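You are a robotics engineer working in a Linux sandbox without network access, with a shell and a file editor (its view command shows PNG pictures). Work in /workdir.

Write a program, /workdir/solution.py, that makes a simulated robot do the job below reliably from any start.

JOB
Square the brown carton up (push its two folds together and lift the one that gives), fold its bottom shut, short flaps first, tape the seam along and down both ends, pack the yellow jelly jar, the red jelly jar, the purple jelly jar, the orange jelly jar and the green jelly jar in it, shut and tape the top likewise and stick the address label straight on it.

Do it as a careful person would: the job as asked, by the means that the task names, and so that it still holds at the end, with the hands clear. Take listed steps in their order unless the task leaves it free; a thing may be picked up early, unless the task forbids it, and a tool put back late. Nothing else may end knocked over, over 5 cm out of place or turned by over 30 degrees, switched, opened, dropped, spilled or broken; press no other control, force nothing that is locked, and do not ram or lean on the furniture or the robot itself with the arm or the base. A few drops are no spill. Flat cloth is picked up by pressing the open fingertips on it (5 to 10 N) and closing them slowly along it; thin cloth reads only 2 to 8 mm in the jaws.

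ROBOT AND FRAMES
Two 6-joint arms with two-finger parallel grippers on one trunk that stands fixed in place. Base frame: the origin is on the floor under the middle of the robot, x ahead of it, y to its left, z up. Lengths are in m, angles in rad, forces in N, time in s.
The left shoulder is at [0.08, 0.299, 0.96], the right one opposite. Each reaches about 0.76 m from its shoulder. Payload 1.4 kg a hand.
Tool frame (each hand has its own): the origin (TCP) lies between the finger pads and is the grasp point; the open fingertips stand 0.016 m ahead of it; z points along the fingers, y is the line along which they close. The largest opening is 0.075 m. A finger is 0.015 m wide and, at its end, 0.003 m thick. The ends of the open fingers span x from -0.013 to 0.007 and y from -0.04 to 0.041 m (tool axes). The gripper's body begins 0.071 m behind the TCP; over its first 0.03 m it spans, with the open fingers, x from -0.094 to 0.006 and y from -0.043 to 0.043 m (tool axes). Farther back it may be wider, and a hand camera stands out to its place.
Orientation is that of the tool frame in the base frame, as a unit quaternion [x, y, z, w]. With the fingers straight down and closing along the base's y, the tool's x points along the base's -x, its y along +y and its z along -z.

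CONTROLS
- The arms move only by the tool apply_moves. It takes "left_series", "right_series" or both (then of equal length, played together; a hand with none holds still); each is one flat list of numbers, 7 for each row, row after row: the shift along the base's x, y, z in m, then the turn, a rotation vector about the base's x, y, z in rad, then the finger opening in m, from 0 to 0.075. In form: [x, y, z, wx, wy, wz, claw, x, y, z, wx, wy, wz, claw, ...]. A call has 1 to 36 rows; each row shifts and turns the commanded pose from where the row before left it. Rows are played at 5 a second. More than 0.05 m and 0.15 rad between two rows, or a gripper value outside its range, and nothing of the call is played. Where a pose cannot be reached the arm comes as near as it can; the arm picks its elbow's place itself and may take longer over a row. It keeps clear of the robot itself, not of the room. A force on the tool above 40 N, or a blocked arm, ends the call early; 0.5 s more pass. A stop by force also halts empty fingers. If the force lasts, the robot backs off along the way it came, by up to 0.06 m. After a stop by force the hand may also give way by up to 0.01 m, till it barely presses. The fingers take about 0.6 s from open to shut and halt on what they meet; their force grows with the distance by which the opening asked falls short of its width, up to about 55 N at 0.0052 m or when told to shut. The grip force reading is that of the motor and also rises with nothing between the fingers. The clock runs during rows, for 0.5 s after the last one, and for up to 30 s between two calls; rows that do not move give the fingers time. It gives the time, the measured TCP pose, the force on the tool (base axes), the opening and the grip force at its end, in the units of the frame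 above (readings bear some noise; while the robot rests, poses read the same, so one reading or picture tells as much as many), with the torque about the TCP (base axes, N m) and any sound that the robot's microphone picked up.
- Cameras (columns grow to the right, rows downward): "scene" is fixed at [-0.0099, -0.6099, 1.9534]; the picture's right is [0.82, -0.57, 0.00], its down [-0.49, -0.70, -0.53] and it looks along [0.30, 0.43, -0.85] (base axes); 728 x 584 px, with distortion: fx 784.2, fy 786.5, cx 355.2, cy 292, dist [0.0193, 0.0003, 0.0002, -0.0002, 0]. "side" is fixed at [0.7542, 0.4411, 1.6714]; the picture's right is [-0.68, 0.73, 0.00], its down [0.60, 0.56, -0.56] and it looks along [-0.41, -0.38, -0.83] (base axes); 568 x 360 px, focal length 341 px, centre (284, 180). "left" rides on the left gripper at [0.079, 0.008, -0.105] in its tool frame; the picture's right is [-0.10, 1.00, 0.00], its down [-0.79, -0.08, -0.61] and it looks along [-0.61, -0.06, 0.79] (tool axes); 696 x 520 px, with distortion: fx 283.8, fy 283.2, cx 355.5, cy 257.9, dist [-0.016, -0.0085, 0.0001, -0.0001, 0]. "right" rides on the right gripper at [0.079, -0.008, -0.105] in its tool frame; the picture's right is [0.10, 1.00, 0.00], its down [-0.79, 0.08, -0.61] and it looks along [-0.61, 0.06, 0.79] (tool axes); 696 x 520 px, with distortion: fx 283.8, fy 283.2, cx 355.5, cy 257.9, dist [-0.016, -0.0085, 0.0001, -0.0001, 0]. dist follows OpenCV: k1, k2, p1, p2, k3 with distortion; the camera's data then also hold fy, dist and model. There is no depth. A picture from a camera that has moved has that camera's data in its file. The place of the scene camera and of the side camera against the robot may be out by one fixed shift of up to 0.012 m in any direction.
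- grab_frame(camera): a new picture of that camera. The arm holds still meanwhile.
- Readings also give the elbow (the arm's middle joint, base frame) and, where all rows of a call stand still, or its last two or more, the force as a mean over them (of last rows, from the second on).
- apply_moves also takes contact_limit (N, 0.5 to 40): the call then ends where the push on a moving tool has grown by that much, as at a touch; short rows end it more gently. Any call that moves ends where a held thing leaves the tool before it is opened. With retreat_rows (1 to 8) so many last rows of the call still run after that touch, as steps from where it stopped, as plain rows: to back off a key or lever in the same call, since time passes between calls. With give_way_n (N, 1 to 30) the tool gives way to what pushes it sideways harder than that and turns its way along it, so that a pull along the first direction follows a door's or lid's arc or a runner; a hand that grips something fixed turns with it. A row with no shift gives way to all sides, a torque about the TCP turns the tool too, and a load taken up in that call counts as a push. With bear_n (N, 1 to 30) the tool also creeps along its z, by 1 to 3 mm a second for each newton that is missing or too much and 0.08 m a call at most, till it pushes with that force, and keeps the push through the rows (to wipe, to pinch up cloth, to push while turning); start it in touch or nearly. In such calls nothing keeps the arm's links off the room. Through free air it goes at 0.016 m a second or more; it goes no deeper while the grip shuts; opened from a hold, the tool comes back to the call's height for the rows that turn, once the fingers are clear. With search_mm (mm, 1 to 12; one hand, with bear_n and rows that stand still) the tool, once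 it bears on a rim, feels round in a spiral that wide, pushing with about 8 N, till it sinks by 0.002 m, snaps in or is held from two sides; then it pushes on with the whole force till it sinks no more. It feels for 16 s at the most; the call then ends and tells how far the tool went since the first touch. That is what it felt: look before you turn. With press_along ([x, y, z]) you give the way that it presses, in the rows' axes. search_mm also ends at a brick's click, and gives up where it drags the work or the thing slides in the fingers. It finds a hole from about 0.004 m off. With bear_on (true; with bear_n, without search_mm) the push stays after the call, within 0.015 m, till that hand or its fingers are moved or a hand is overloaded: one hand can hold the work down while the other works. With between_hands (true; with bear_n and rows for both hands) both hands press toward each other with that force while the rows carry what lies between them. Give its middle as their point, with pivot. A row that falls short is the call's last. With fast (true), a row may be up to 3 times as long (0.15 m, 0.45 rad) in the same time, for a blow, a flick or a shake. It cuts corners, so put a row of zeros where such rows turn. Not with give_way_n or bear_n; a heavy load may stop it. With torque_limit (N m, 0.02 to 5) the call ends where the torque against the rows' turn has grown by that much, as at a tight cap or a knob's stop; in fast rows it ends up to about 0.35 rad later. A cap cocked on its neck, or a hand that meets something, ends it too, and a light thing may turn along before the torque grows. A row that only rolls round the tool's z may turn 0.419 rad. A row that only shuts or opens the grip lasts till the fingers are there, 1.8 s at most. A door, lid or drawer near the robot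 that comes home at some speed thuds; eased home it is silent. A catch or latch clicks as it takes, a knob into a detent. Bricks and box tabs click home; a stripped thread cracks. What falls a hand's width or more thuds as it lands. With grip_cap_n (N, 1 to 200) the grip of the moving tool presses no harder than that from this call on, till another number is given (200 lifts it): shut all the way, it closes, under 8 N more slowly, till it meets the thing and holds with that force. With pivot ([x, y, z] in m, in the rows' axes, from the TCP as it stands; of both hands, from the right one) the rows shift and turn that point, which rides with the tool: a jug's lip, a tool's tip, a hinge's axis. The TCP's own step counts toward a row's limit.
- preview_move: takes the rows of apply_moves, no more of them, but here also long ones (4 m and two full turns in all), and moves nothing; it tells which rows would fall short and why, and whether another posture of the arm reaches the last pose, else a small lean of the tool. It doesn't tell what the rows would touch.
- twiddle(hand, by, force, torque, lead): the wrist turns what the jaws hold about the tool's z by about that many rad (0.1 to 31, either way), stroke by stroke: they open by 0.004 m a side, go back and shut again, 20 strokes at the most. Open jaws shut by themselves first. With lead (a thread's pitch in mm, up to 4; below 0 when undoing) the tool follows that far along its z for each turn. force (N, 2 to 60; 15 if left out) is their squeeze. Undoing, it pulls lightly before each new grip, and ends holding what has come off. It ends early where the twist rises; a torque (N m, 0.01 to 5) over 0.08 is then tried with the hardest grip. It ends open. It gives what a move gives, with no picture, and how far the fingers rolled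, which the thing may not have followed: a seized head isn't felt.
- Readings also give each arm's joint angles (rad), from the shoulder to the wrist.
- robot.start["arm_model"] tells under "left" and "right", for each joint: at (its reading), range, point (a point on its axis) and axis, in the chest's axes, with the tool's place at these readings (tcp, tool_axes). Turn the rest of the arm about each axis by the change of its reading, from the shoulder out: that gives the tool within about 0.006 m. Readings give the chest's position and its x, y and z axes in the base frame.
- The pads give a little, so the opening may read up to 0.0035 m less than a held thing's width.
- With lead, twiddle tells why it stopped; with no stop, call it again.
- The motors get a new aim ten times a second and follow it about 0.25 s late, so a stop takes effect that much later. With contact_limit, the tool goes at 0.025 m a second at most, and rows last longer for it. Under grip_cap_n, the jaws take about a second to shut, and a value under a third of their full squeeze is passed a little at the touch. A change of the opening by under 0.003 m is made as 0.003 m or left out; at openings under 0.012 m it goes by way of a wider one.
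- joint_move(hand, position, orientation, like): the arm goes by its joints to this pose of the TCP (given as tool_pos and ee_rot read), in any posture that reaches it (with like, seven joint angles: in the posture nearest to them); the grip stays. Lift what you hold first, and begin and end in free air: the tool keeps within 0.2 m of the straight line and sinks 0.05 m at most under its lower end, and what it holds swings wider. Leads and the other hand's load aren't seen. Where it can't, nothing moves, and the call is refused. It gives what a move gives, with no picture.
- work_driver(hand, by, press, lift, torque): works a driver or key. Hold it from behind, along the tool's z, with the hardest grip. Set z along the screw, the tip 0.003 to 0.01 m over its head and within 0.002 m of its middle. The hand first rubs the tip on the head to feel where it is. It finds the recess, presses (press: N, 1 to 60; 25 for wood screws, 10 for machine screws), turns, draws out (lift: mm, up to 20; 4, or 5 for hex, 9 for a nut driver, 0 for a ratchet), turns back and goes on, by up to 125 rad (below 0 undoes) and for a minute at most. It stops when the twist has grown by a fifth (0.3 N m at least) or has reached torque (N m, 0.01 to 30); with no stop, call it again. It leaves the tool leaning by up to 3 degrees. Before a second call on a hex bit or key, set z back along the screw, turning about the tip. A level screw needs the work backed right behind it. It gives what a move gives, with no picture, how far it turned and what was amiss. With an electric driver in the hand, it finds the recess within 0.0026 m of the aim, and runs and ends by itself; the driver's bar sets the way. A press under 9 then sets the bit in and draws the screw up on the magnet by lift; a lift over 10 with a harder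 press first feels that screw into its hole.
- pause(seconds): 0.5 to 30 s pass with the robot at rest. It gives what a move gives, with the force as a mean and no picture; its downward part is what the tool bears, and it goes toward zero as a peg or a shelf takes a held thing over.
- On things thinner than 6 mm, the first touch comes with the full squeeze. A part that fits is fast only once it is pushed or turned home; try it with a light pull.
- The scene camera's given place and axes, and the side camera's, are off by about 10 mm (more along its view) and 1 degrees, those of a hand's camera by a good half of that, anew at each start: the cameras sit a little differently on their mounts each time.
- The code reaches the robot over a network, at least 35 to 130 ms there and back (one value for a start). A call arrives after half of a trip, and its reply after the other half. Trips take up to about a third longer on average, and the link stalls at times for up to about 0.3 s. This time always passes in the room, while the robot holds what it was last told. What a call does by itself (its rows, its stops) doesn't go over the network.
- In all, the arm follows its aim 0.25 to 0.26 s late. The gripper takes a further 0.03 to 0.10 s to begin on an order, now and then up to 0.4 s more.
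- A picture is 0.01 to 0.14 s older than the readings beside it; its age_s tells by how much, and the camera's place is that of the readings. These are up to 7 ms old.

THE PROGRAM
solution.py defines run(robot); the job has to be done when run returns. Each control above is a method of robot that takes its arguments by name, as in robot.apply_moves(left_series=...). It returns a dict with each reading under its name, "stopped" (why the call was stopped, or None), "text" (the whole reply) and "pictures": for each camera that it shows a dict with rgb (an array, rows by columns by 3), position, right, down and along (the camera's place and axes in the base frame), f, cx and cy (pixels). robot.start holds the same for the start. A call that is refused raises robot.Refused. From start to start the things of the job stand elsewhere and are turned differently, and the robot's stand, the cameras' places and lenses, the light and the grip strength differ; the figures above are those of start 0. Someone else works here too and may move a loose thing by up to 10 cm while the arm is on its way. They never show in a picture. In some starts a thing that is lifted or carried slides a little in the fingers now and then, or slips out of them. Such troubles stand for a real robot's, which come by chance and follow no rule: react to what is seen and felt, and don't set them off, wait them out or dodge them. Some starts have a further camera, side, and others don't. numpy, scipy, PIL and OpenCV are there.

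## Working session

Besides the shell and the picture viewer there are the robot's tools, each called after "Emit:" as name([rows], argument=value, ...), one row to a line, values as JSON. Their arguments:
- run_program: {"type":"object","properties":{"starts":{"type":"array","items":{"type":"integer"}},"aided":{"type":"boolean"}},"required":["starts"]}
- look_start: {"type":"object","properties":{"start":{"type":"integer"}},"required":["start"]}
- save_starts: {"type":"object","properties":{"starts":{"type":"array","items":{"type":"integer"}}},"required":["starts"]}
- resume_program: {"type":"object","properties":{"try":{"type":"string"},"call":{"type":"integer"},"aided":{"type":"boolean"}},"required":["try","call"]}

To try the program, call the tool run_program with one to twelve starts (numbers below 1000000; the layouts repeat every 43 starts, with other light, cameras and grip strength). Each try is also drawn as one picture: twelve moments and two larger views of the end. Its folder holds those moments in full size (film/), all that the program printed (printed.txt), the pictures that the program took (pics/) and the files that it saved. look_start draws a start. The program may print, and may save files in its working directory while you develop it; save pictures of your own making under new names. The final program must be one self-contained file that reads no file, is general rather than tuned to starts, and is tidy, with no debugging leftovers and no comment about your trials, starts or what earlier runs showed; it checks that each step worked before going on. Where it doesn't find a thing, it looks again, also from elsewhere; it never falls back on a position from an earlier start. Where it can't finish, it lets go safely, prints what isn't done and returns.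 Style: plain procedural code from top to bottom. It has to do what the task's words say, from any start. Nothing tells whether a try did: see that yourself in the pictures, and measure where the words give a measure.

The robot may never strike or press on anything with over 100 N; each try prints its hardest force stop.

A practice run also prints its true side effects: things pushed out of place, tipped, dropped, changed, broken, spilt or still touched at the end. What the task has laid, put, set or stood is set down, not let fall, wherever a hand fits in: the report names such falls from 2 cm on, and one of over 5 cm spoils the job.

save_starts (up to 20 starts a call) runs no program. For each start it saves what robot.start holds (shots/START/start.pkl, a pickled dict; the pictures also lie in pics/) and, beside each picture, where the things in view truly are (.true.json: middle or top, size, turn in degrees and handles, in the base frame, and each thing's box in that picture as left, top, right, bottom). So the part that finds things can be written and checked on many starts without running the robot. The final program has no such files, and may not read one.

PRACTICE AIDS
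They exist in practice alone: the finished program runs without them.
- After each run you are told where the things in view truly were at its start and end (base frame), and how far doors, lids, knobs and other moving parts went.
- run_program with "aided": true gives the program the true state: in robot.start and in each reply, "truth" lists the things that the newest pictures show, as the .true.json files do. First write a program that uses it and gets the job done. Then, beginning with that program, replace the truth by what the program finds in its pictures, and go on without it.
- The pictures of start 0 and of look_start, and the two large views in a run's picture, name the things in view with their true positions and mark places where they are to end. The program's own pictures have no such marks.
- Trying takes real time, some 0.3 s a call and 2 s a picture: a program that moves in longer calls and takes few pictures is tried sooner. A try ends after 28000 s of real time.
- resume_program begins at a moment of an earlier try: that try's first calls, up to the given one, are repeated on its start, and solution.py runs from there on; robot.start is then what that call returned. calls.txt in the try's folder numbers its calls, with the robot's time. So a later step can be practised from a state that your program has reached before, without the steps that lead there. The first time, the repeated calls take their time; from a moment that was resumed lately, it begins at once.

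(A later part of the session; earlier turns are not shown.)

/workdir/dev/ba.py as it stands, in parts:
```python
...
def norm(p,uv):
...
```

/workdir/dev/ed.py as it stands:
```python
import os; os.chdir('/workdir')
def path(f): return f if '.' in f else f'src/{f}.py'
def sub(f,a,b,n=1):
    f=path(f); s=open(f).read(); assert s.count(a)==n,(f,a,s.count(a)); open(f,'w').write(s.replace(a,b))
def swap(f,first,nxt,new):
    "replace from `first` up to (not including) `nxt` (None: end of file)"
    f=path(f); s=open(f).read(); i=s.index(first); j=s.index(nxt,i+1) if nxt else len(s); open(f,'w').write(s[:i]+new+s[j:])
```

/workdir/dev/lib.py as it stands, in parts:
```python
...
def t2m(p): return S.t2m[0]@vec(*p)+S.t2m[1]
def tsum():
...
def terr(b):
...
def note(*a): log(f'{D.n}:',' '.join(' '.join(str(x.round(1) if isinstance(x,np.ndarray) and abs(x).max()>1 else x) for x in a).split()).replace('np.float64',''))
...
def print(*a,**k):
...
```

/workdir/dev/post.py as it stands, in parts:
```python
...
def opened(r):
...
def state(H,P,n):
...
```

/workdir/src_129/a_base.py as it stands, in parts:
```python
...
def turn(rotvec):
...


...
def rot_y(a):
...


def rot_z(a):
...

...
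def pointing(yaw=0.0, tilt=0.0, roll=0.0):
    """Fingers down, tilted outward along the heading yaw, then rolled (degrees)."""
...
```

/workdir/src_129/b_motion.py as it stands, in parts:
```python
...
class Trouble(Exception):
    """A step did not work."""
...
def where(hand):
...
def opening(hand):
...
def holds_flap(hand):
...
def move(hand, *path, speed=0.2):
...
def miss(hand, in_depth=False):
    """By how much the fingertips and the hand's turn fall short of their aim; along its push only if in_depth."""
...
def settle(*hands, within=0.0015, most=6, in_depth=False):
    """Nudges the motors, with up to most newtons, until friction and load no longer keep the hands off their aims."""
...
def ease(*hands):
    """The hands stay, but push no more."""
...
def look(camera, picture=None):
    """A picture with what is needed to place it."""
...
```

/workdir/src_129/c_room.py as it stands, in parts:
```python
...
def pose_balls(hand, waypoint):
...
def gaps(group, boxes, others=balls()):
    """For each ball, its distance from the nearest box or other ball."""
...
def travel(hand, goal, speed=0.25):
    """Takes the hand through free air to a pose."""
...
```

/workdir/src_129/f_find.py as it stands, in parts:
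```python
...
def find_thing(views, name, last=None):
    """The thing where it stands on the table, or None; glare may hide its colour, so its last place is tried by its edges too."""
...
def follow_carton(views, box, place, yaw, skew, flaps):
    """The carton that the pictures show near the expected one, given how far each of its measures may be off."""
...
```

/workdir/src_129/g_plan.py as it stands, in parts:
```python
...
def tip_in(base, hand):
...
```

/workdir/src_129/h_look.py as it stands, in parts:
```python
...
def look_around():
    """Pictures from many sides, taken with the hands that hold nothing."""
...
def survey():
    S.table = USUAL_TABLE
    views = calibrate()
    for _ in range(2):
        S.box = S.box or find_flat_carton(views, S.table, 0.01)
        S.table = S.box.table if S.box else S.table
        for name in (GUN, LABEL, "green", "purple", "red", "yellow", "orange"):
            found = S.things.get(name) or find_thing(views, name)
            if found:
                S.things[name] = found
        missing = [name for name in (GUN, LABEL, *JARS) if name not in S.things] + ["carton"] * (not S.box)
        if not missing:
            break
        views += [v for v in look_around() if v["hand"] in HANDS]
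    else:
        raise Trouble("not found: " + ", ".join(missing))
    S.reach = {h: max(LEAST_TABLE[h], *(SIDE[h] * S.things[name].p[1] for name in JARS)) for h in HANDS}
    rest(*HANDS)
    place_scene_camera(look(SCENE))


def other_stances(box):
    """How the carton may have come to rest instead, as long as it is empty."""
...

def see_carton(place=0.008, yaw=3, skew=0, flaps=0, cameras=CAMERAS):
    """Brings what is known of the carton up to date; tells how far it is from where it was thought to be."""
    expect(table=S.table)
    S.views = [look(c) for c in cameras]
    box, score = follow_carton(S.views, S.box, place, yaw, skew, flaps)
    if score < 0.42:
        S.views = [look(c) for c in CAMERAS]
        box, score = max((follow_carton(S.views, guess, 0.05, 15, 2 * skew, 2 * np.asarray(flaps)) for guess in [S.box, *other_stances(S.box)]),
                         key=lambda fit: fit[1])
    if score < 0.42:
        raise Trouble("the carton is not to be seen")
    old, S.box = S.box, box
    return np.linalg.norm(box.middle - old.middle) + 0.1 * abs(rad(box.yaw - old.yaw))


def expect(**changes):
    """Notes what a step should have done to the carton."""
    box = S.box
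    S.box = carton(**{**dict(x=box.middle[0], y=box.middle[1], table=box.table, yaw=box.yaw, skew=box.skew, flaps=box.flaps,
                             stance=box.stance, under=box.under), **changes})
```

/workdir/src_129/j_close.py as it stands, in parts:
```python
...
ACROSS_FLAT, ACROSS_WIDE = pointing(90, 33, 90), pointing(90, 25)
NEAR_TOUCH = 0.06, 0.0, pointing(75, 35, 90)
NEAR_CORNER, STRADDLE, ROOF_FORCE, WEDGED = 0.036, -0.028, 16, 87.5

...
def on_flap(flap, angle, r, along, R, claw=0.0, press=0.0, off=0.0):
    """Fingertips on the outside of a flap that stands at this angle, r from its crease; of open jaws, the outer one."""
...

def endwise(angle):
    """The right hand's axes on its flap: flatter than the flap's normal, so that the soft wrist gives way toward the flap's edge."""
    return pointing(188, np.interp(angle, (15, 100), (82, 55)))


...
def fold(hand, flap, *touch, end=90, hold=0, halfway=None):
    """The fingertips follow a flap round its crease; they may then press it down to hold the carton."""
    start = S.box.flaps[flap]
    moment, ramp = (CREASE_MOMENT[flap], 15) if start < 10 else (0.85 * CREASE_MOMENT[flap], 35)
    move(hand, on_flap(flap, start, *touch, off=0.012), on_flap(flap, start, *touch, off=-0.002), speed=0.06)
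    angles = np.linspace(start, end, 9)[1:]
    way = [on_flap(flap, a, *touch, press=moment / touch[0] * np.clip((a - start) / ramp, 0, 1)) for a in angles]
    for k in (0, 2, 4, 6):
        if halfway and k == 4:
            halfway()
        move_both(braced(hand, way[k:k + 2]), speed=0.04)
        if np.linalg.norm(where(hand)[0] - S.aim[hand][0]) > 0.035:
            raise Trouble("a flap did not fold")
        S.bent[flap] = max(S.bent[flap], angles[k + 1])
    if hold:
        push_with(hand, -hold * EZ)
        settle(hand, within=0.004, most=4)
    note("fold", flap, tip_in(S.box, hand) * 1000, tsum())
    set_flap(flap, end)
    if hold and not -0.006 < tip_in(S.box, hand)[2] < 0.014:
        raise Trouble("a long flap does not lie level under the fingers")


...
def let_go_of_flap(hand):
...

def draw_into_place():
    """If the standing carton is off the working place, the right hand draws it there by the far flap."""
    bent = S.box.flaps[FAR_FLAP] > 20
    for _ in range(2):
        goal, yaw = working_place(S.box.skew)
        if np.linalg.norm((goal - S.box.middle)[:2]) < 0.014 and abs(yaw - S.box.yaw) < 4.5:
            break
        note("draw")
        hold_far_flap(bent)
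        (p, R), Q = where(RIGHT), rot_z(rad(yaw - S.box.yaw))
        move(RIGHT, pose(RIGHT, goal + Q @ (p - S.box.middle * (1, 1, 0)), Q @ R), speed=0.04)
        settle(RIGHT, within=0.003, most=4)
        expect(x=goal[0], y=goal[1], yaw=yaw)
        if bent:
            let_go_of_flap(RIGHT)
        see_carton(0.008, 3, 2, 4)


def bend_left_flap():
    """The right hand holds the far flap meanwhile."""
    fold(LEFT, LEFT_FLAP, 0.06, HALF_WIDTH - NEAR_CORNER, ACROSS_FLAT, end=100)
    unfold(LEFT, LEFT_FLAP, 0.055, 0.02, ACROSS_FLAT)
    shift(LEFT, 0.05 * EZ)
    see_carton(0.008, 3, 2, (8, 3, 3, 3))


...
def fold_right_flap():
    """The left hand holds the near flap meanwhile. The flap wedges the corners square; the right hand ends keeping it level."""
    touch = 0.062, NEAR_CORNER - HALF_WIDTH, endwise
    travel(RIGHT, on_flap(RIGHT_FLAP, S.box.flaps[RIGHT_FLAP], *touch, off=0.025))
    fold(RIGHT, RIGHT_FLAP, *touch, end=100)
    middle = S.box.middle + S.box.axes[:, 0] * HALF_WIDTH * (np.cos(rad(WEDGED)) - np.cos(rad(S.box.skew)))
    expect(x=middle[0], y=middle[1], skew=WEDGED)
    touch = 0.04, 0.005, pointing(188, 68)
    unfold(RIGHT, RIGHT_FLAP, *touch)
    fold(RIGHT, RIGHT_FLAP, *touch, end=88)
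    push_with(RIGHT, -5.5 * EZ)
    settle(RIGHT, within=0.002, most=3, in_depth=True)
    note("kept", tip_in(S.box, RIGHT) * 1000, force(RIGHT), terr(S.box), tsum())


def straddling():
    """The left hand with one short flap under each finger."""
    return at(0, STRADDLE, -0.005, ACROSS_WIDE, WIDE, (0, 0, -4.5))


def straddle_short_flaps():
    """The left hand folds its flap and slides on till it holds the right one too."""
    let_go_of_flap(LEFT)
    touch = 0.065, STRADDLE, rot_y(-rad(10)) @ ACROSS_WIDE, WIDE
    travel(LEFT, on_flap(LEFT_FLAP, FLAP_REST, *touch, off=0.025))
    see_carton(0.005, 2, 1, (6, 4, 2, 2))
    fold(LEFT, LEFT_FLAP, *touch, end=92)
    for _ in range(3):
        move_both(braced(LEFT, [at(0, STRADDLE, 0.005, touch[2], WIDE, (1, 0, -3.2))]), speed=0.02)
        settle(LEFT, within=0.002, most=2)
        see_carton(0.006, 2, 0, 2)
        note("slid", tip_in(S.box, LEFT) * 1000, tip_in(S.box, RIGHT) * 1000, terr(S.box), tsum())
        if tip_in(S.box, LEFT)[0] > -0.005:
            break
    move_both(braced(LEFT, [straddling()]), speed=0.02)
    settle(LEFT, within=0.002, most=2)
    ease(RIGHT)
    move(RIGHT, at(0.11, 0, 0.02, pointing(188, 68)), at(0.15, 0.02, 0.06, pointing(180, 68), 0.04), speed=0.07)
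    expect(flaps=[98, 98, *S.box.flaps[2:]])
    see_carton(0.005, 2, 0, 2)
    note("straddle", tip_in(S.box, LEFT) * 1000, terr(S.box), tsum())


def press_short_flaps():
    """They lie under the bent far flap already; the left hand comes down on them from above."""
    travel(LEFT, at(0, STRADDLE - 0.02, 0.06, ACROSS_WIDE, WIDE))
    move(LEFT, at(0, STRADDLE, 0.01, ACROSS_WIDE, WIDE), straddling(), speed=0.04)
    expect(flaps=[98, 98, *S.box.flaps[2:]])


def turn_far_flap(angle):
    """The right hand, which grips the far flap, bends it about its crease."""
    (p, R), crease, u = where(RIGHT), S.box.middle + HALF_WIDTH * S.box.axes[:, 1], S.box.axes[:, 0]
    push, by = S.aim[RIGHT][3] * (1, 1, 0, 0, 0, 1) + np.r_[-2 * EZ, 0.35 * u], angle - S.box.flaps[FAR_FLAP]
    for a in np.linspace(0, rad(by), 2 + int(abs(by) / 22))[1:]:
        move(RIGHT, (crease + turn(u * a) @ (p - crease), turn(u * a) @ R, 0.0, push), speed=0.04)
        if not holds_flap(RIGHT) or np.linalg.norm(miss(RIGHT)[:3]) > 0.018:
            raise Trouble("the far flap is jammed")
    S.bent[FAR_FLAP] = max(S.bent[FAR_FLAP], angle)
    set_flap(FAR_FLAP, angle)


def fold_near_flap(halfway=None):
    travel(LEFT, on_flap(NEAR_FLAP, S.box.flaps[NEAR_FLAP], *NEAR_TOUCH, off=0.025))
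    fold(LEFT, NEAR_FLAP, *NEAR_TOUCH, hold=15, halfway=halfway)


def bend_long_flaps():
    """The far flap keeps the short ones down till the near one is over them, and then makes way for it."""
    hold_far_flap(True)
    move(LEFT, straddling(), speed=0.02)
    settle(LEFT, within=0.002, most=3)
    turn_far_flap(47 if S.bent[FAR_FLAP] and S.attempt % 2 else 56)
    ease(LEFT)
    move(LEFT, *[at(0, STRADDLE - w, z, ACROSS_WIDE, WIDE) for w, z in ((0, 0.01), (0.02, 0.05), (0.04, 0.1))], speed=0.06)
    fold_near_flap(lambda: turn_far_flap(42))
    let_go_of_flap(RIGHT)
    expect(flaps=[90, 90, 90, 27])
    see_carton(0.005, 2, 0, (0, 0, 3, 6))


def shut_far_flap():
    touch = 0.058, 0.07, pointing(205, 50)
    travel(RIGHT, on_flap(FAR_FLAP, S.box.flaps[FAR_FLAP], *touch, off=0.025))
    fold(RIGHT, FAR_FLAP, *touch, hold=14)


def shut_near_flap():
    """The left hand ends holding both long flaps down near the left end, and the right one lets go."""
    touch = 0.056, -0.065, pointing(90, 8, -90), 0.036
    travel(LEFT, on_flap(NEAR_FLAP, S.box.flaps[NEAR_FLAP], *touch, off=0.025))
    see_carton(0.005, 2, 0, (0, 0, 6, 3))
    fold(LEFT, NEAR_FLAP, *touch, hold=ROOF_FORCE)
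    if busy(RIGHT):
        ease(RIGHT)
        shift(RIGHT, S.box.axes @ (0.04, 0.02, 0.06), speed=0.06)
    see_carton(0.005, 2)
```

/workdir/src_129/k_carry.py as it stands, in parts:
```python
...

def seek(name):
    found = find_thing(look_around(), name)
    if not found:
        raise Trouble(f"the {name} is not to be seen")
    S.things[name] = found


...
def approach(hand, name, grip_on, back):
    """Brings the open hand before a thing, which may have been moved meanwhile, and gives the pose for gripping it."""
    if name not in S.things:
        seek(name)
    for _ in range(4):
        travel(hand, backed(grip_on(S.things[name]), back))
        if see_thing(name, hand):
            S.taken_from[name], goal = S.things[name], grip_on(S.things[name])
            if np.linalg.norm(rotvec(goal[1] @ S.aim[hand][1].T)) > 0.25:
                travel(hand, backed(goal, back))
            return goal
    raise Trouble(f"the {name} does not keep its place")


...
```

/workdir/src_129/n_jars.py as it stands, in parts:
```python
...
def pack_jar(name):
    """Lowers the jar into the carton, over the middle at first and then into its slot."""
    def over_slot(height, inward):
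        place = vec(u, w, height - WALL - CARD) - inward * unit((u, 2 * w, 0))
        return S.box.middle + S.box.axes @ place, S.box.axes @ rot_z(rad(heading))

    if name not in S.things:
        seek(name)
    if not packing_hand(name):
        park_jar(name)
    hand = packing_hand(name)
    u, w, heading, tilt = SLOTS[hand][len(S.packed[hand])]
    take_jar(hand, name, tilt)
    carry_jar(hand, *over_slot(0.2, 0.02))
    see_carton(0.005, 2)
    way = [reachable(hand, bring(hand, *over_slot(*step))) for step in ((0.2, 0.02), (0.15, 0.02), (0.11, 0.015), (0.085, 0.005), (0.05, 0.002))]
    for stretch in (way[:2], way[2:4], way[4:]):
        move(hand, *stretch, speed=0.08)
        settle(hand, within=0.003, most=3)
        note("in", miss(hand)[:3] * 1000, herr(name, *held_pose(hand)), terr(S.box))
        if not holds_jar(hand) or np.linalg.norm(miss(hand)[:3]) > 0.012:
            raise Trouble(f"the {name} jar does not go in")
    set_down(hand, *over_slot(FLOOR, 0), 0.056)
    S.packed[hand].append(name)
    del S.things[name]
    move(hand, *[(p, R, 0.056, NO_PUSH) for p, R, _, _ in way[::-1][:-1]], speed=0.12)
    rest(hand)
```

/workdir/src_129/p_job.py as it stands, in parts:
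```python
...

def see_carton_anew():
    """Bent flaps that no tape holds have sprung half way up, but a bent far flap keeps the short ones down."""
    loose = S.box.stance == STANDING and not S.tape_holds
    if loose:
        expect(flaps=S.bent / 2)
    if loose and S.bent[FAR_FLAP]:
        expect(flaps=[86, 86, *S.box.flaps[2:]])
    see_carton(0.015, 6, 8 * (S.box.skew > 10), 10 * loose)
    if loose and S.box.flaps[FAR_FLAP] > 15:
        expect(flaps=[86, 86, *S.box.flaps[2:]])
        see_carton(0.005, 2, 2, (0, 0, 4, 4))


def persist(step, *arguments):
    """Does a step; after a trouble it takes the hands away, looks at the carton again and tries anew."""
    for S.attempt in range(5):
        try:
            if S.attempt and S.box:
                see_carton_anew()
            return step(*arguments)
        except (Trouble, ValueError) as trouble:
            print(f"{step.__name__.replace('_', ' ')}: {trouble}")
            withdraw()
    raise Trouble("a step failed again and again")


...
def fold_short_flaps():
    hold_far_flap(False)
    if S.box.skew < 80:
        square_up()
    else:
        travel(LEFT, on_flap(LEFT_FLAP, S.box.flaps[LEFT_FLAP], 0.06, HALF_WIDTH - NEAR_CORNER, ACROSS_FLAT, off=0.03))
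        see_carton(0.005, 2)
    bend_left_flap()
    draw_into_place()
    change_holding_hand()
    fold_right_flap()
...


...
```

```bash
cd /workdir; python3 - <<'E'
import sys; sys.path.insert(0,'dev')
from ed import *
swap('j_close','def straddling():','def press_short_flaps','''def straddling():
    """The left hand with one short flap under each finger."""
    return at(*STRADDLE, -0.003, ACROSS_WIDE, WIDE, (0, 0, -4.2))


def straddle_short_flaps():
    """The left hand folds its flap and slides on, in small steps so as not to slip off it, till it holds the right one too."""
    def short():
        return STRADDLE[0] - tip_in(S.box, LEFT)[0]

    let_go_of_flap(LEFT)
    touch = 0.065, STRADDLE[1], rot_y(-rad(10)) @ ACROSS_WIDE, WIDE
    travel(LEFT, before_flap(LEFT_FLAP, *touch))
    see_carton(0.005, 2, 1, (6, 4, 2, 2))
    fold(LEFT, LEFT_FLAP, *touch, end=92)
    lead = 0
    for _ in range(8):
        move(LEFT, *[at(STRADDLE[0] + lead, STRADDLE[1], 0.005, touch[2], WIDE, (0, 0, -3.2))] * 2, speed=0.02)
        if short() < 0.0012:
            see_carton(0.006, 2, 0, 2)
            if short() < 0.0025:
                break
        lead += min(0.7 * short(), 0.003)
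    note("slid", tip_in(S.box, LEFT) * 1000, lead * 1000, tip_in(S.box, RIGHT) * 1000, terr(S.box), tsum())
    move(LEFT, straddling(), speed=0.02)
    ease(RIGHT)
    move(RIGHT, at(0.11, 0, 0.02, pointing(188, 68)), at(0.15, 0.02, 0.06, pointing(180, 68), 0.04), speed=0.07)
    expect(flaps=[96, 96, *S.box.flaps[2:]])
    see_carton(0.005, 2, 0, 2)
    note("straddle", tip_in(S.box, LEFT) * 1000, terr(S.box), tsum())
    if abs(short()) > 0.007:
        raise Trouble("the fingers do not hold both short flaps")


''')
sub('j_close','NEAR_CORNER, STRADDLE, ROOF_FORCE, WEDGED = 0.036, -0.028, 16, 87.5','NEAR_CORNER, STRADDLE, ROOF_FORCE, WEDGED = 0.036, vec(-0.0015, -0.028), 16, 87.5')
sub('j_close','''    travel(LEFT, at(0, STRADDLE - 0.02, 0.06, ACROSS_WIDE, WIDE))
    move(LEFT, at(0, STRADDLE, 0.01, ACROSS_WIDE, WIDE), straddling(), speed=0.04)
    expect(flaps=[98, 98, *S.box.flaps[2:]])''','''    travel(LEFT, at(*STRADDLE - (0, 0.02), 0.06, ACROSS_WIDE, WIDE))
    move(LEFT, at(*STRADDLE, 0.02, ACROSS_WIDE, WIDE), speed=0.04)
    settle(LEFT)
    move(LEFT, straddling(), speed=0.02)
    expect(flaps=[96, 96, *S.box.flaps[2:]])''')
sub('j_close','''    move(LEFT, straddling(), speed=0.02)
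    settle(LEFT, within=0.002, most=3)
    turn_far''','''    move(LEFT, straddling(), speed=0.02)
    turn_far''')
sub('j_close','at(0, STRADDLE - w, z, ACROSS_WIDE, WIDE) for w, z','at(*STRADDLE - (0, w), z, ACROSS_WIDE, WIDE) for w, z')
sub('j_close','''        move(RIGHT, (crease + turn(u * a) @ (p - crease), turn(u * a) @ R, 0.0, push), speed=0.04)
        if not holds_flap(RIGHT) or np.linalg.norm(miss(RIGHT)[:3]) > 0.018:
            raise Trouble("the far flap is jammed")
    S.bent[FAR_FLAP] = max(S.bent[FAR_FLAP], angle)
''','''        move(RIGHT, (crease + turn(u * a) @ (p - crease), turn(u * a) @ R, 0.0, push), speed=0.04)
        S.bent[FAR_FLAP] = max(S.bent[FAR_FLAP], angle - by + np.degrees(a))
        note("far", miss(RIGHT)[:3] * 1000, round(opening(RIGHT) * 1000, 1))
        if not holds_flap(RIGHT) or np.linalg.norm(miss(RIGHT)[:3]) > 0.012:
            raise Trouble("the far flap is jammed")
''')
sub('j_close','''def endwise(angle):''','''def loose_angle(flap):
    """The least angle at which the flap may stand; one that is wedged can spring up to where it rests."""
    return min(S.box.flaps[flap], FLAP_REST)


def before_flap(flap, *touch):
    return on_flap(flap, loose_angle(flap), *touch, off=0.025)


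def endwise(angle):''')
sub('j_close','    start = S.box.flaps[flap]\n','    start = loose_angle(flap)\n')
sub('j_close','on_flap(RIGHT_FLAP, S.box.flaps[RIGHT_FLAP], *touch, off=0.025)','before_flap(RIGHT_FLAP, *touch)')
sub('j_close','on_flap(NEAR_FLAP, S.box.flaps[NEAR_FLAP], *NEAR_TOUCH, off=0.025)','before_flap(NEAR_FLAP, *NEAR_TOUCH)')
sub('j_close','on_flap(FAR_FLAP, S.box.flaps[FAR_FLAP], *touch, off=0.025)','before_flap(FAR_FLAP, *touch)')
sub('j_close','on_flap(NEAR_FLAP, S.box.flaps[NEAR_FLAP], *touch, off=0.025)','before_flap(NEAR_FLAP, *touch)')
sub('j_close','''def draw_into_place():
    """If the standing carton is off the working place, the right hand draws it there by the far flap."""
    bent = S.box.flaps[FAR_FLAP] > 20
''','''def draw_into_place(bent=False):
    """If the standing carton is off the working place, the right hand draws it there by the far flap; of a bent one it lets go."""
''')
sub('j_close','NEAR_TOUCH = 0.06, 0.0, pointing(75, 35, 90)\n','')
sub('j_close','WEDGED = 0.036, vec(-0.0015, -0.028), 16, 87.5\n','WEDGED = 0.036, vec(-0.0015, -0.028), 16, 87.5\nNEAR_TOUCH, LEFT_TOUCH = (0.06, 0.0, pointing(75, 35, 90)), (0.06, HALF_WIDTH - NEAR_CORNER, ACROSS_FLAT)\n')
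sub('j_close','fold(LEFT, LEFT_FLAP, 0.06, HALF_WIDTH - NEAR_CORNER, ACROSS_FLAT, end=100)','fold(LEFT, LEFT_FLAP, *LEFT_TOUCH, end=100)')
sub('p_job','on_flap(LEFT_FLAP, S.box.flaps[LEFT_FLAP], 0.06, HALF_WIDTH - NEAR_CORNER, ACROSS_FLAT, off=0.03)','before_flap(LEFT_FLAP, *LEFT_TOUCH)')
sub('p_job','''        draw_into_place()
        if S.box.flaps[FAR_FLAP] < 15:
            fold_short_flaps()
        elif''','''        covered = short_flaps_covered()
        draw_into_place(covered)
        if not covered:
            fold_short_flaps()
        elif''')
swap('p_job','def see_carton_anew','def persist','''def short_flaps_covered():
    return S.box.flaps[NEAR_FLAP] > 15 or S.box.flaps[FAR_FLAP] > 22


def see_carton_anew():
    """Bent flaps that no tape holds have sprung half way up, but the short ones may be wedged, or lie under the long ones."""
    loose = S.box.stance == STANDING and not S.tape_holds
    if loose:
        expect(flaps=S.bent * (0.7, 0.7, 0.5, 0.5))
    see_carton(0.015, 6, 8 * (S.box.skew > 10), vec(14, 14, 10, 10) * loose)
    if loose and short_flaps_covered():
        expect(flaps=[86, 86, *S.box.flaps[2:]])
        see_carton(0.005, 2, 2, (0, 0, 4, 4))


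''')
swap('h_look','def see_carton(','def expect','''def see_carton(place=0.008, yaw=3, skew=0, flaps=0, cameras=CAMERAS):
    """Brings what is known of the carton up to date; tells how far it is from where it was thought to be."""
    def moved():
        return np.linalg.norm(box.middle - S.box.middle) + 0.1 * abs(rad(box.yaw - S.box.yaw))

    expect(table=S.table)
    S.views = [look(c) for c in cameras]
    box, score = follow_carton(S.views, S.box, place, yaw, skew, flaps)
    if score < 0.42:
        S.views = [look(c) for c in CAMERAS]
        box, score = max([(box, score)] + [follow_carton(S.views, guess, 0.05, 15, 2 * skew, 2 * np.asarray(flaps))
                                           for guess in [S.box, *other_stances(S.box)]], key=lambda fit: fit[1])
    if score < (0.33 if moved() < 0.025 else 0.42):
        raise Trouble("the carton is not to be seen")
    distance, S.box = moved(), box
    return distance


''')
E
grep -n STRADDLE src/*.py | cut -c1-120; grep -h -E ": in " runs/129_start7[0346]/log.txt | cut -c1-150 | head -90
```

```text
src/j_close.py:8:NEAR_CORNER, STRADDLE, ROOF_FORCE, WEDGED = 0.036, vec(-0.0015, -0.028), 16, 87.5
src/j_close.py:181:    return at(*STRADDLE, -0.003, ACROSS_WIDE, WIDE, (0, 0, -4.2))
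src/j_close.py:187:        return STRADDLE[0] - tip_in(S.box, LEFT)[0]
src/j_close.py:190:    touch = 0.065, STRADDLE[1], rot_y(-rad(10)) @ ACROSS_WIDE, WIDE
src/j_close.py:196:        move(LEFT, *[at(STRADDLE[0] + lead, STRADDLE[1], 0.005, touch[2], WIDE, (0, 0, -3.2))] * 2, s
src/j_close.py:215:    travel(LEFT, at(*STRADDLE - (0, 0.02), 0.06, ACROSS_WIDE, WIDE))
src/j_close.py:216:    move(LEFT, at(*STRADDLE, 0.02, ACROSS_WIDE, WIDE), speed=0.04)
src/j_close.py:246:    move(LEFT, *[at(*STRADDLE - (0, w), z, ACROSS_WIDE, WIDE) for w, z in ((0, 0.01), (0.02, 0.05), (
437: in [-0.3 -0.4 2. ] [2 3 1] err[0 0 3] y0.5 s-1 t90
440: in [ 1.3 -0.7 2. ] [3 0 1] err[0 0 3] y0.5 s-1 t90
442: in [ 0.6 -0.1 1.5] [3 1 2] err[0 0 3] y0.5 s-1 t90
464: in [0.046 0.765 0.012] [2 -3 2] err[-1 0 2] y0.4 s-2 t90
465: in [-2.1 -0.2 0.6] [2 -2 2] err[-1 0 2] y0.4 s-2 t90
469: in [ 1.4 -0. 2.5] [1 -1 3] err[-1 0 2] y0.4 s-2 t90
495: in [ 0.1 -0.9 1. ] [-1 2 3] err[-1 0 2] y0.5 s-2 t90
498: in [-0.709 0.059 -0.682] [-1 1 3] err[-1 0 2] y0.5 s-2 t90
500: in [ 0.447 0.144 -0.763] [1 0 3] err[-1 0 2] y0.5 s-2 t90
522: in [1.3 0.9 0.4] [-2 -1 2] err[0 0 2] y0.2 s-2 t90
524: in [ 1.3 -1.9 1.8] [0 -1 2] err[0 0 2] y0.2 s-2 t90
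530: in [ 0.9 -6.3 -31. ] [0 -1 -2] err[0 0 2] y0.2 s-2 t90
567: in [ 1.1 -0.5 1.8] [-2 -2 7] err[1 0 3] y0.1 s-1 t90
569: in [0.6 1. 2.4] [1 -1 7] err[1 0 3] y0.1 s-1 t90
570: in [1.2 0.4 0.2] [0 -1 8] err[1 0 3] y0.1 s-1 t90
599: in [-1.2 -0.7 -1.2] [2 -2 4] err[0 0 3] y0.1 s-1 t90
605: in [ 1.3 -0.1 3.6] [5 -2 4] err[0 0 3] y0.1 s-1 t90
607: in [ 0.569 -0.797 0.187] [6 -2 4] err[0 0 3] y0.1 s-1 t90
418: in [2.1 1.6 1.2] [-2 3 4] err[-2 -1 3] y0.8 s-2 t90
421: in [-0.597 0.568 0.032] [-2 1 3] err[-2 -1 3] y0.8 s-2 t90
423: in [-0.187 -0.085 -0.34 ] [-1 0 4] err[-2 -1 3] y0.8 s-2 t90
448: in [ 0.661 0.967 -0.823] [3 -3 1] err[-3 -2 3] y1.1 s-2 t90
449: in [-0.287 -0.522 0.571] [1 -1 2] err[-3 -2 3] y1.1 s-2 t90
450: in [-0.875 -0.433 -0.451] [1 -1 2] err[-3 -2 3] y1.1 s-2 t90
481: in [1.1 1.4 0.4] [-2 2 4] err[-4 -1 3] y0.8 s-2 t90
483: in [ 0.086 -0.284 0.554] [-1 1 5] err[-4 -1 3] y0.8 s-2 t90
486: in [-0.9 1.2 -2. ] [0 1 3] err[-4 -1 3] y0.8 s-2 t90
507: in [0.1 1.1 0.3] [-2 -2 3] err[-2 -2 3] y0.1 s-2 t90
508: in [ 1.9 -2.2 0.4] [0 -2 4] err[-2 -2 3] y0.1 s-2 t90
514: in [ 0.7 -5.6 -31.1] [2 -1 0] err[-2 -2 3] y0.1 s-2 t90
549: in [0.6 2.1 0.2] [-1 -1 4] err[-2 -2 3] y-0.0 s-1 t90
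552: in [0.006 0.14 0.292] [1 -1 4] err[-2 -2 3] y-0.0 s-1 t90
553: in [ 0.208 0.621 -0.151] [2 -1 4] err[-2 -2 3] y-0.0 s-1 t90
575: in [ 1.5 -0.4 2.1] [-2 -2 7] err[-1 0 3] y0.4 s-1 t90
577: in [0.2 0.2 2.3] [-1 -3 9] err[-1 0 3] y0.4 s-1 t90
578: in [ 0.5 -0.6 1.6] [1 -3 8] err[-1 0 3] y0.4 s-1 t90
646: in [-0.8 -1.4 -0.5] [-2 4 1] err[1 2 2] y1.1 s-2 t90
649: in [0.6 0.1 1.4] [-2 3 1] err[1 2 2] y1.1 s-2 t90
651: in [ 0.345 0.596 -0.639] [-1 3 1] err[1 2 2] y1.1 s-2 t90
677: in [-1. -1.8 1.1] [2 -4 3] err[-1 1 2] y1.5 s-2 t90
680: in [ 0.09 0.041 -0.185] [2 -3 4] err[-1 1 2] y1.5 s-2 t90
682: in [ 0.1 -0.3 -1.9] [2 -3 3] err[-1 1 2] y1.5 s-2 t90
705: in [-0.8 -0.8 -2.6] [-5 4 3] err[-2 1 2] y0.9 s-2 t90
708: in [ 1.4 -1. 0.8] [-3 2 3] err[-2 1 2] y0.9 s-2 t90
710: in [-0.3 0.7 -1.8] [-2 2 2] err[-2 1 2] y0.9 s-2 t90
735: in [0.3 0.7 1.8] [-1 -4 0] err[-2 0 2] y0.3 s-2 t90
736: in [ 1.6 -1.4 1.7] [0 -5 0] err[-2 0 2] y0.3 s-2 t90
742: in [ 1.2 -6.1 -30.4] [1 -4 -4] err[-2 0 2] y0.3 s-2 t90
779: in [-0.827 0.206 0.137] [0 -5 -1] err[-1 0 2] y0.2 s0 t90
782: in [ 1. -0.1 2.7] [2 -4 0] err[-1 0 2] y0.2 s0 t90
784: in [0.3 1.3 2.1] [2 -4 -2] err[-1 0 2] y0.2 s0 t90
808: in [ 0.9 -0.4 1.4] [2 -6 1] err[-1 1 2] y0.1 s0 t90
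809: in [1.1 0.8 0.4] [2 -6 1] err[-1 1 2] y0.1 s0 t90
812: in [-1.4 -0.1 -1.8] [2 -6 1] err[-1 1 2] y0.1 s0 t90
454: in [0.5 0.8 1.1] [-4 1 1] err[-1 -1 3] y1.1 s-1 t90
456: in [1.6 0.3 2.1] [-2 1 1] err[-1 -1 3] y1.1 s-1 t90
458: in [0.7 0. 1.9] [-1 1 1] err[-1 -1 3] y1.1 s-1 t90
482: in [0.347 0.035 0.805] [1 0 3] err[-2 -3 4] y1.3 s-1 t90
483: in [-1.8 0.6 -1.9] [1 0 3] err[-2 -3 4] y1.3 s-1 t90
484: in [-1.3 0.5 -2.4] [0 0 3] err[-2 -3 4] y1.3 s-1 t90
508: in [0.7 1.1 0.8] [-2 0 2] err[-2 -2 3] y0.7 s-1 t90
510: in [-0.9 -1.5 0.6] [-2 0 2] err[-2 -2 3] y0.7 s-1 t90
512: in [ 0.267 -0.646 -0.212] [-1 0 2] err[-2 -2 3] y0.7 s-1 t90
535: in [ 0.8 -1.8 0.6] [-1 1 2] err[0 -2 3] y-0.3 s-1 t90
536: in [ 1.6 -1.5 -0.5] [1 1 2] err[0 -2 3] y-0.3 s-1 t90
542: in [ 1.5 -6.7 -33. ] [2 1 -1] err[0 -2 3] y-0.3 s-1 t90
582: in [ 0.4 -0.7 1.1] [0 0 2] err[1 2 3] y0.2 s-1 t90
583: in [-1.5 0.3 -0.1] [0 1 3] err[1 2 3] y0.2 s-1 t90
584: in [-2.1 0. -0.7] [1 1 3] err[1 2 3] y0.2 s-1 t90
615: in [ 1.2 -0.2 -1.2] [-1 0 3] err[-1 1 4] y0.0 s-1 t90
617: in [ 1.9 -0.1 2.2] [2 1 3] err[-1 1 4] y0.0 s-1 t90
618: in [-0.3 -1.4 0.1] [1 1 3] err[-1 1 4] y0.0 s-1 t90
```

```bash
cd /workdir; python3 dev/post.py 129_start70 520 532 | cut -c1-170; python3 dev/post.py 129_start70 565 575 | cut -c1-170;  python3 dev/post.py 129_start76 535 544 | cut -c1-170; python3 - <<'E'
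import sys; sys.path.insert(0,'dev')
from post import *
r,H,P=opened('129_start70'); state(H,P,530)
g=pose_balls(RIGHT,(*where(RIGHT),opening(RIGHT)))
for k,b in enumerate(S.box.boxes):
    d=gaps(g,[b]); i=d.argmin()
    if d[i]<0.02: print(k,i,round(d[i]*1000),((g[i,:3]-S.box.middle)@S.box.axes*1000).round(),g[i,3])
print(S.box.flaps, LINK_BALLS, len(PALM_BALLS), len(FINGER_BALLS))
print([(t['name'],((t2m(t['centre'])-S.box.middle)@S.box.axes*1000).round()) for t in S.reply['truth'] if 'jar' in t['name'] and 'centre' in t])
E
```

```text
522 pack_jar L[-159 -240 150] e[0 -1 -1] r1 F[0 0 1] o75 R[33 27 96] e[1 -1 0] r0 F[3 0 -2] o49 | err[0 0 2] y0.2 s-2 t90 fb90 rb90 rw88
523 pack_jar R[35 37 32] e[-2 -5 0] r0 F[-2 0 -1] o49 | err[0 0 2] y0.2 s-2 t90 bb90 fb90 rb90 rw88
524 settle R[37 40 30] e[-1 -2 -2] r0 F[-3 0 -1] o49 | err[0 0 2] y0.2 s-2 t90 bb90 fb90 rb90 rw88
525 pack_jar R[34 40 29] e[-5 -5 32] r3 F[-3 1 13] o49 | err[0 0 2] y0.2 s-2 t90 bb90 fb90 rb90 rw88
526 settle R[34 40 28] e[-5 -4 31] r3 F[-3 1 16] o49 | err[0 0 2] y0.2 s-2 t90 bb90 bt2 fb90 rb90 rw88
527 settle | err[0 0 2] y0.2 s-2 t90 bb90 bt2 fb90 rb90 rw88
528 settle | err[0 0 2] y0.2 s-2 t90 bb90 bt2 fb90 rb90 rw88
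529 settle | err[0 0 2] y0.2 s-2 t90 bb90 bt2 fb90 rb90 rw88
530 settle | err[0 0 2] y0.2 s-2 t90 bb90 bt2 fb90 rb90 rw88
531 ease | err[0 0 2] y0.2 s-2 t90 bb90 bt2 fb90 rb90 rw88
532 back_off L[-163 -255 206] e[0 -1 -2] r0 F[1 0 -2] o75 | err[0 0 2] y0.2 s-2 t90 bb90 bt2 fb90 rb90 rw88
566 pack_jar L[-161 -241 149] e[-2 -1 -1] r0 F[0 0 0] o75 R[30 28 101] e[-2 -1 5] r1 F[-3 1 0] o49 | err[1 0 3] y0.1 s-1 t90 fb90 rb90 rw88
567 settle R[31 27 94] e[0 -1 -2] r0 F[-1 1 -1] o49 | err[1 0 3] y0.1 s-1 t90 fb90 rb90 rw88
568 pack_jar R[36 36 30] e[-1 -6 -1] r0 F[-7 1 0] o49 | err[1 0 3] y0.1 s-1 t90 bb90 fb90 rb90 rw88
569 settle R[39 42 28] e[1 0 -2] r0 F[-2 0 -1] o49 | err[1 0 3] y0.1 s-1 t90 bb90 fb90 rb90 rw88
570 pack_jar R[40 44 -4] e[1 -1 0] r0 F[-2 1 -1] o49 | err[1 0 3] y0.1 s-1 t90 bb90 fb90 rb90 rw88
571 set_down R[41 48 -35] e[1 1 0] r0 F[-5 1 -3] o49 | err[1 0 3] y0.1 s-1 t90 bb90 fb90 lb90 rb90 rw88
572 set_down R[42 48 -40] e[2 1 9] r0 F[0 -1 4] o49 | err[1 0 3] y0.1 s-1 t90 bb90 fb90 lb90 rb90 rw88
573 set_down R[42 49 -46] e[2 2 4] r0 F[0 0 1] o56 | err[1 0 3] y0.1 s-1 t90 bb90 fb90 lb90 rb90 rw88
574 pack_jar R[34 34 93] e[2 5 -3] r0 F[0 1 0] o56 | err[1 0 3] y0.1 s-1 t90 fb90 rb90 rw88
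575 travel R[325 19 151] e[-2 -2 1] r1 F[-2 1 2] o75 | err[1 0 3] y0.1 s-1 t90 rb90 rw88
535 settle L[-154 -242 149] e[2 -1 -1] r0 F[0 2 1] o75 R[30 28 94] e[-1 -2 -1] r0 F[2 -1 -3] o49 | err[0 -2 3] y-0.3 s-1 t90 fb90 rb90 rw89
536 pack_jar R[37 41 30] e[-1 -2 1] r0 F[-4 1 3] o49 | err[0 -2 3] y-0.3 s-1 t90 fb90 rb90 rw89
537 pack_jar R[35 41 28] e[-4 -5 34] r2 F[-3 0 13] o49 | err[0 -2 3] y-0.3 s-1 t90 fb90 rb90 rw89
538 settle R[34 41 28] e[-5 -5 33] r3 F[-3 1 18] o49 | err[0 -2 3] y-0.3 s-1 t90 fb90 rb90 rw89
539 settle | err[0 -2 3] y-0.3 s-1 t90 fb90 rb90 rw89
540 settle | err[0 -2 3] y-0.3 s-1 t90 fb90 rb90 rw89
541 settle | err[0 -2 3] y-0.3 s-1 t90 fb90 rb90 rw89
542 settle | err[0 -2 3] y-0.3 s-1 t90 fb90 rb90 rw89
543 ease | err[0 -2 3] y-0.3 s-1 t90 fb90 rb90 rw89
544 back_off L[-157 -256 206] e[3 -2 -3] r0 F[1 -2 -2] o75 | err[0 -2 3] y-0.3 s-1 t90 fb90 rb90 rw89
7 17 2 [ 48. -54.  84.] 0.02
9 46 14 [32. 36.  1.] 0.025
10 47 14 [33. 36. 19.] 0.025
[-0.  0.  0.  0.] 12 14 10
[('jelly jar', array([-80., -13., -65.])), ('jelly jar', array([ 76., -14., -65.])), ('jelly jar', array([ -0., -14., -69.])), ('jelly jar', array([33., 37., 11.])), ('jelly jar', array([417., 319., -73.]))]
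```

```bash
cd /workdir; python3 - <<'E'
import sys; sys.path.insert(0,'dev')
from ed import *
sub('n_jars','''    """Lowers the jar into the carton, over the middle at first and then into its slot."""
    def over_slot(height, inward):''','''    """Lowers the jar into its slot: nearer the middle at first, and leaning till the gripper's back has passed the flaps' edges."""
    def over_slot(height, inward, lean=0):''')
sub('n_jars','S.box.axes @ rot_z(rad(heading))\n\n    if name not','S.box.axes @ rot_z(rad(heading)) @ rot_y(-rad(lean))\n\n    if name not')
sub('n_jars','((0.2, 0.02), (0.15, 0.02), (0.11, 0.015), (0.085, 0.005), (0.05, 0.002))','((0.2, 0.02), (0.15, 0.02), (0.11, 0.01, 6), (0.075, 0.004, 6), (0.05, 0.002))')
sub('k_carry','''    found = find_thing(look_around(), name)
    if not found:
        raise Trouble(f"the {name} is not to be seen")''','''    found = find_thing(look_around(), name)
    if not found:
        raise Trouble(f"the {called(name)} is not to be seen")''')
sub('k_carry','f"the {name} does not keep its place"','f"the {called(name)} does not keep its place"')
sub('k_carry','def seek(name):','''def called(name):
    return name + " jar" * (name in JARS)


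def seek(name):''')
sub('h_look','missing = [name for name in','missing = [called(name) for name in')
E
awk -F'[:# ]' -v a=480 -v b=625 '{n=($1==""?$2:$1)+0} n>=a && n<=b' runs/129_start74/log.txt | cut -c1-170; python3 dev/post.py 129_start74 500 532 | cut -c1-190
```

```text
480: roll [-83. 3. 14.] h[3 3 4]r[4 1 2] err[-1 2 1] y0.7 s-2 t90 rip
485: roll [-42. 2. 14.] h[3 4 3]r[3 -2 3] err[-2 1 1] y0.7 s-2 t90 rip
486: roll [-2. 2. 15.] h[2 4 3]r[4 -1 1] err[-2 1 1] y0.7 s-2 t90 rip
487: roll [42. 1. 16.] h[1 3 3]r[3 -2 3] err[-2 1 1] y0.7 s-2 t90 rip, rip
488: roll [51. -3. 29.] h[1 3 3]r[0 -1 2] err[-2 1 1] y0.7 s-2 t90
489: roll [ 3. 1. 122.] h[1 3 4]r[0 1 4] err[-2 1 1] y0.7 s-2 t90 snap
504: down [-2.3 0.8 -2.1] [-0.3 0.7 -2.6] h[3 1 2]r[ 2 4 -10]
511: see 0.64 (0.420,0.030) t0 y-119 s88 [90 90 90 90] | err[-2 0 1] y0.1 s-0 t90 bb90 fb90 lb90 rb90 rw88
515: tape left [41. 43. 42. 43. 44. 46. 43. 44.]
519: tape right [44. 45. 43. 42. 43. 51. 36. 36.]
519: STEP 3 turning the carton over 799 1241
525: see 0.54 (0.421,0.030) t0 y-119 s88 [90 90 90 90] | err[-2 0 1] y-0.5 s-0 t90 bb90 fb90 lb90 rb90 rw88
537: see 0.35 (0.390,-0.016) t4 y-89 s90 [0 0 0 0] | err[ 15 33 -110] y0.4 s-2 t90 bb90 fb90 lb90 rb90 rw88
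540: see 0.35 (0.391,-0.016) t3 y-89 s90 [0 0 0 0] | err[ 15 32 -111] y0.0 s-2 t90 bb90 fb90 lb90 rb90 rw88
540: see 0.44 (0.409,0.001) t-0 y-89 s90 [0 0 0 0] | err[-1 2 -72] y-0.5 s2 t90 bb90 fb90 lb90 rb90 rw88
540: see 0.59 (0.408,0.000) t0 y-89 s90 [90 90 90 90] | err[-1 1 1] y-0.6 s2 t90 bb90 fb90 lb90 rb90 rw88
540: TROUBLE turn over: the carton is still upside down turn_over:136 < persist:59
550: see 0.63 (0.408,0.001) t0 y-89 s88 [90 90 90 90] | err[-2 1 1] y0.1 s-0 t90 bb90 fb90 lb90 rb90 rw88
556: see 0.52 (0.408,0.001) t0 y-89 s88 [90 90 90 90] | err[-2 1 1] y0.2 s-0 t90 bb90 fb90 lb90 rb90 rw88
568: see 0.31 (0.379,-0.017) t3 y-90 s90 [0 0 0 0] | err[ 12 33 -116] y-1.2 s-2 t90 bb90 fb90 lb90 rb90 rw88
571: see 0.32 (0.378,-0.019) t2 y-90 s90 [0 0 0 0] | err[ 13 31 -115] y-1.1 s-2 t90 bb90 fb90 lb90 rb90 rw88
571: see 0.42 (0.393,-0.001) t0 y-90 s90 [0 0 0 0] | err[-1 3 -72] y-0.6 s2 t90 bb90 fb90 lb90 rb90 rw88
571: see 0.58 (0.391,-0.002) t0 y-90 s90 [90 90 90 90] | err[0 1 1] y-0.7 s2 t90 bb90 fb90 lb90 rb90 rw88
571: TROUBLE turn over: the carton is still upside down turn_over:136 < persist:59
581: see 0.58 (0.391,-0.001) t0 y-89 s88 [90 90 90 90] | err[-2 1 1] y-0.4 s-0 t90 bb90 fb90 lb90 rb90 rw88
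581: back left 0.028885479454184203
589: see 0.63 (0.416,-0.001) t0 y-89 s88 [90 90 90 90] | err[-2 0 1] y0.2 s-0 t90 bb90 fb90 lb90 rb90 rw88
595: see 0.51 (0.417,-0.004) t0 y-89 s88 [90 90 90 90] | err[1 1 1] y0.1 s-0 t90 bb90 fb90 lb90 rb90 rw88
608: see 0.62 (0.384,0.001) t3 y-90 s90 [0 0 0 0] | err[-5 4 0] y-0.1 s-2 t180 lb90 rb90 rw88
612: see 0.60 (0.385,-0.000) t3 y-90 s91 [0 1 2 5] | err[-4 3 -1] y0.2 s-0 t180 fb90 rb90 rw88
612: place 0.42 0.025000000000000005 -118
500 travel L[-155 -235 77] e[-2 1 -1] r1 F[3 -1 -2] o75 R[-86 -139 256] e[-2 1 -5] r0 F[3 -2 -5] o22 | err[-1 0 1] y0.7 s-2 t90 bb90 fb90 lb90 rb90
501 travel L[-154 -235 78] e[-1 1 0] r1 F[2 -1 -2] o75 R[223 161 -88] e[-1 -2 1] r0 F[2 -2 -4] o22 | err[-1 0 1] y0.7 s-2 t90 bb90 fb90 lb90 rb90 rw88
502 set_down R[222 163 -145] e[-2 0 2] r0 F[0 0 -2] o22 | err[-1 0 1] y0.7 s-2 t90 fb90 lb90 rb90 rw88
503 settle R[224 162 -147] e[1 -1 0] r0 F[-1 0 -3] o22 | err[-1 0 1] y0.7 s-2 t90 fb90 lb90 rb90 rw88
504 set_down R[222 166 -158] e[-1 3 3] r1 F[0 -1 -3] o22 | err[-1 0 1] y0.7 s-2 t90 fb90 lb90 rb90 rw88
505 set_down R[224 163 -161] e[1 0 0] r0 F[-1 0 1] o50 | err[-1 0 1] y0.7 s-2 t90 fb90 lb90 rb90 rw88
506 put_gun_back R[244 135 -105] e[1 4 -3] r0 F[-2 1 -1] o50 | err[-1 0 1] y0.7 s-2 t90 bb90 fb90 lb90 rb90 rw88
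507 travel R[333 26 74] e[0 1 -5] r0 F[-1 0 0] o75 | err[-1 0 1] y0.7 s-2 t90 bb90 fb90 lb90 rb90 rw88
512 travel L[-144 18 62] e[-4 -2 2] r0 F[1 -4 -2] o75 | err[-2 0 1] y0.1 s-0 t90 bb90 fb90 lb90 rb90 rw88
515 travel L[-151 -231 80] e[0 6 2] r1 F[0 1 -1] o75 | err[-2 0 1] y0.1 s-0 t90 bb90 fb90 lb90 rb90 rw88
516 travel R[132 11 69] e[2 1 -1] r1 F[2 -1 -1] o75 | err[-2 0 1] y0.1 s-0 t90 bb90 fb90 lb90 rb90 rw88
519 travel R[332 28 78] e[-1 0 0] r0 F[0 2 3] o75 | err[-2 0 1] y0.1 s-0 t90 bb90 fb90 lb90 rb90 rw88
520 travel L[-156 1 -32] e[0 1 0] r0 F[2 -2 2] o36 | err[-2 0 1] y0.1 s-0 t90 bb90 fb90 lb90
521 travel R[156 2 -30] e[0 2 1] r1 F[0 1 3] o0 | err[-2 0 1] y0.1 s-0 t90 bb90 fb90 lb90 rb90 rw88
526 together L[-141 2 -57] e[-5 2 5] r1 F[0 0 1] o36 R[138 2 -63] e[1 2 -1] r0 F[2 1 3] o0 | err[-2 0 1] y-0.5 s-0 t90 bb90 fb90 lb90 rb90 rw88
527 settle L[-136 0 -62] e[1 0 -1] r0 F[-1 0 0] o36 R[137 1 -63] e[1 1 -1] r1 F[0 1 -1] o0 | err[-2 0 1] y-0.5 s-0 t90 bb90 fb90 lb90 rb90 rw88
528 settle R[136 0 -62] e[0 0 -1] r0 F[0 0 -1] o0 | err[-2 0 1] y-0.5 s-0 t90 bb90 fb90 lb90 rb90 rw88
529 together L[-114 -2 -64] e[2 -2 -3] r1 F[-8 1 -1] o36 R[115 -1 -58] e[-2 -1 4] r1 F[7 0 2] o0 | err[-6 2 0] y-0.5 s-0 t90 bb90 fb90 lb90 rb90 rw88
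530 together L[-76 -42 -96] e[1 -3 3] r1 F[-5 -3 0] o36 R[120 72 -82] e[-5 -3 17] r1 F[5 3 2] o0 | err[-33 -3 1] y-30.5 s-0 t90 bb90 lb90 rb90 rw88
531 together L[33 264 156] e[-6 -3 -4] r2 F[0 -1 -1] o36 R[35 -41 164] e[-4 6 4] r1 F[0 0 -1] o0 | err[-3 29 -105] y-1.1 s-2 t90 bb90 fb90 lb90 rb90 rw88
532 travel L[-96 387 255] e[4 1 0] r1 F[1 0 1] o75 R[35 -41 163] e[-4 6 3] r1 F[0 1 0] o0 | err[-3 29 -105] y-1.1 s-2 t90 bb90 fb90 rb90 rw88
```

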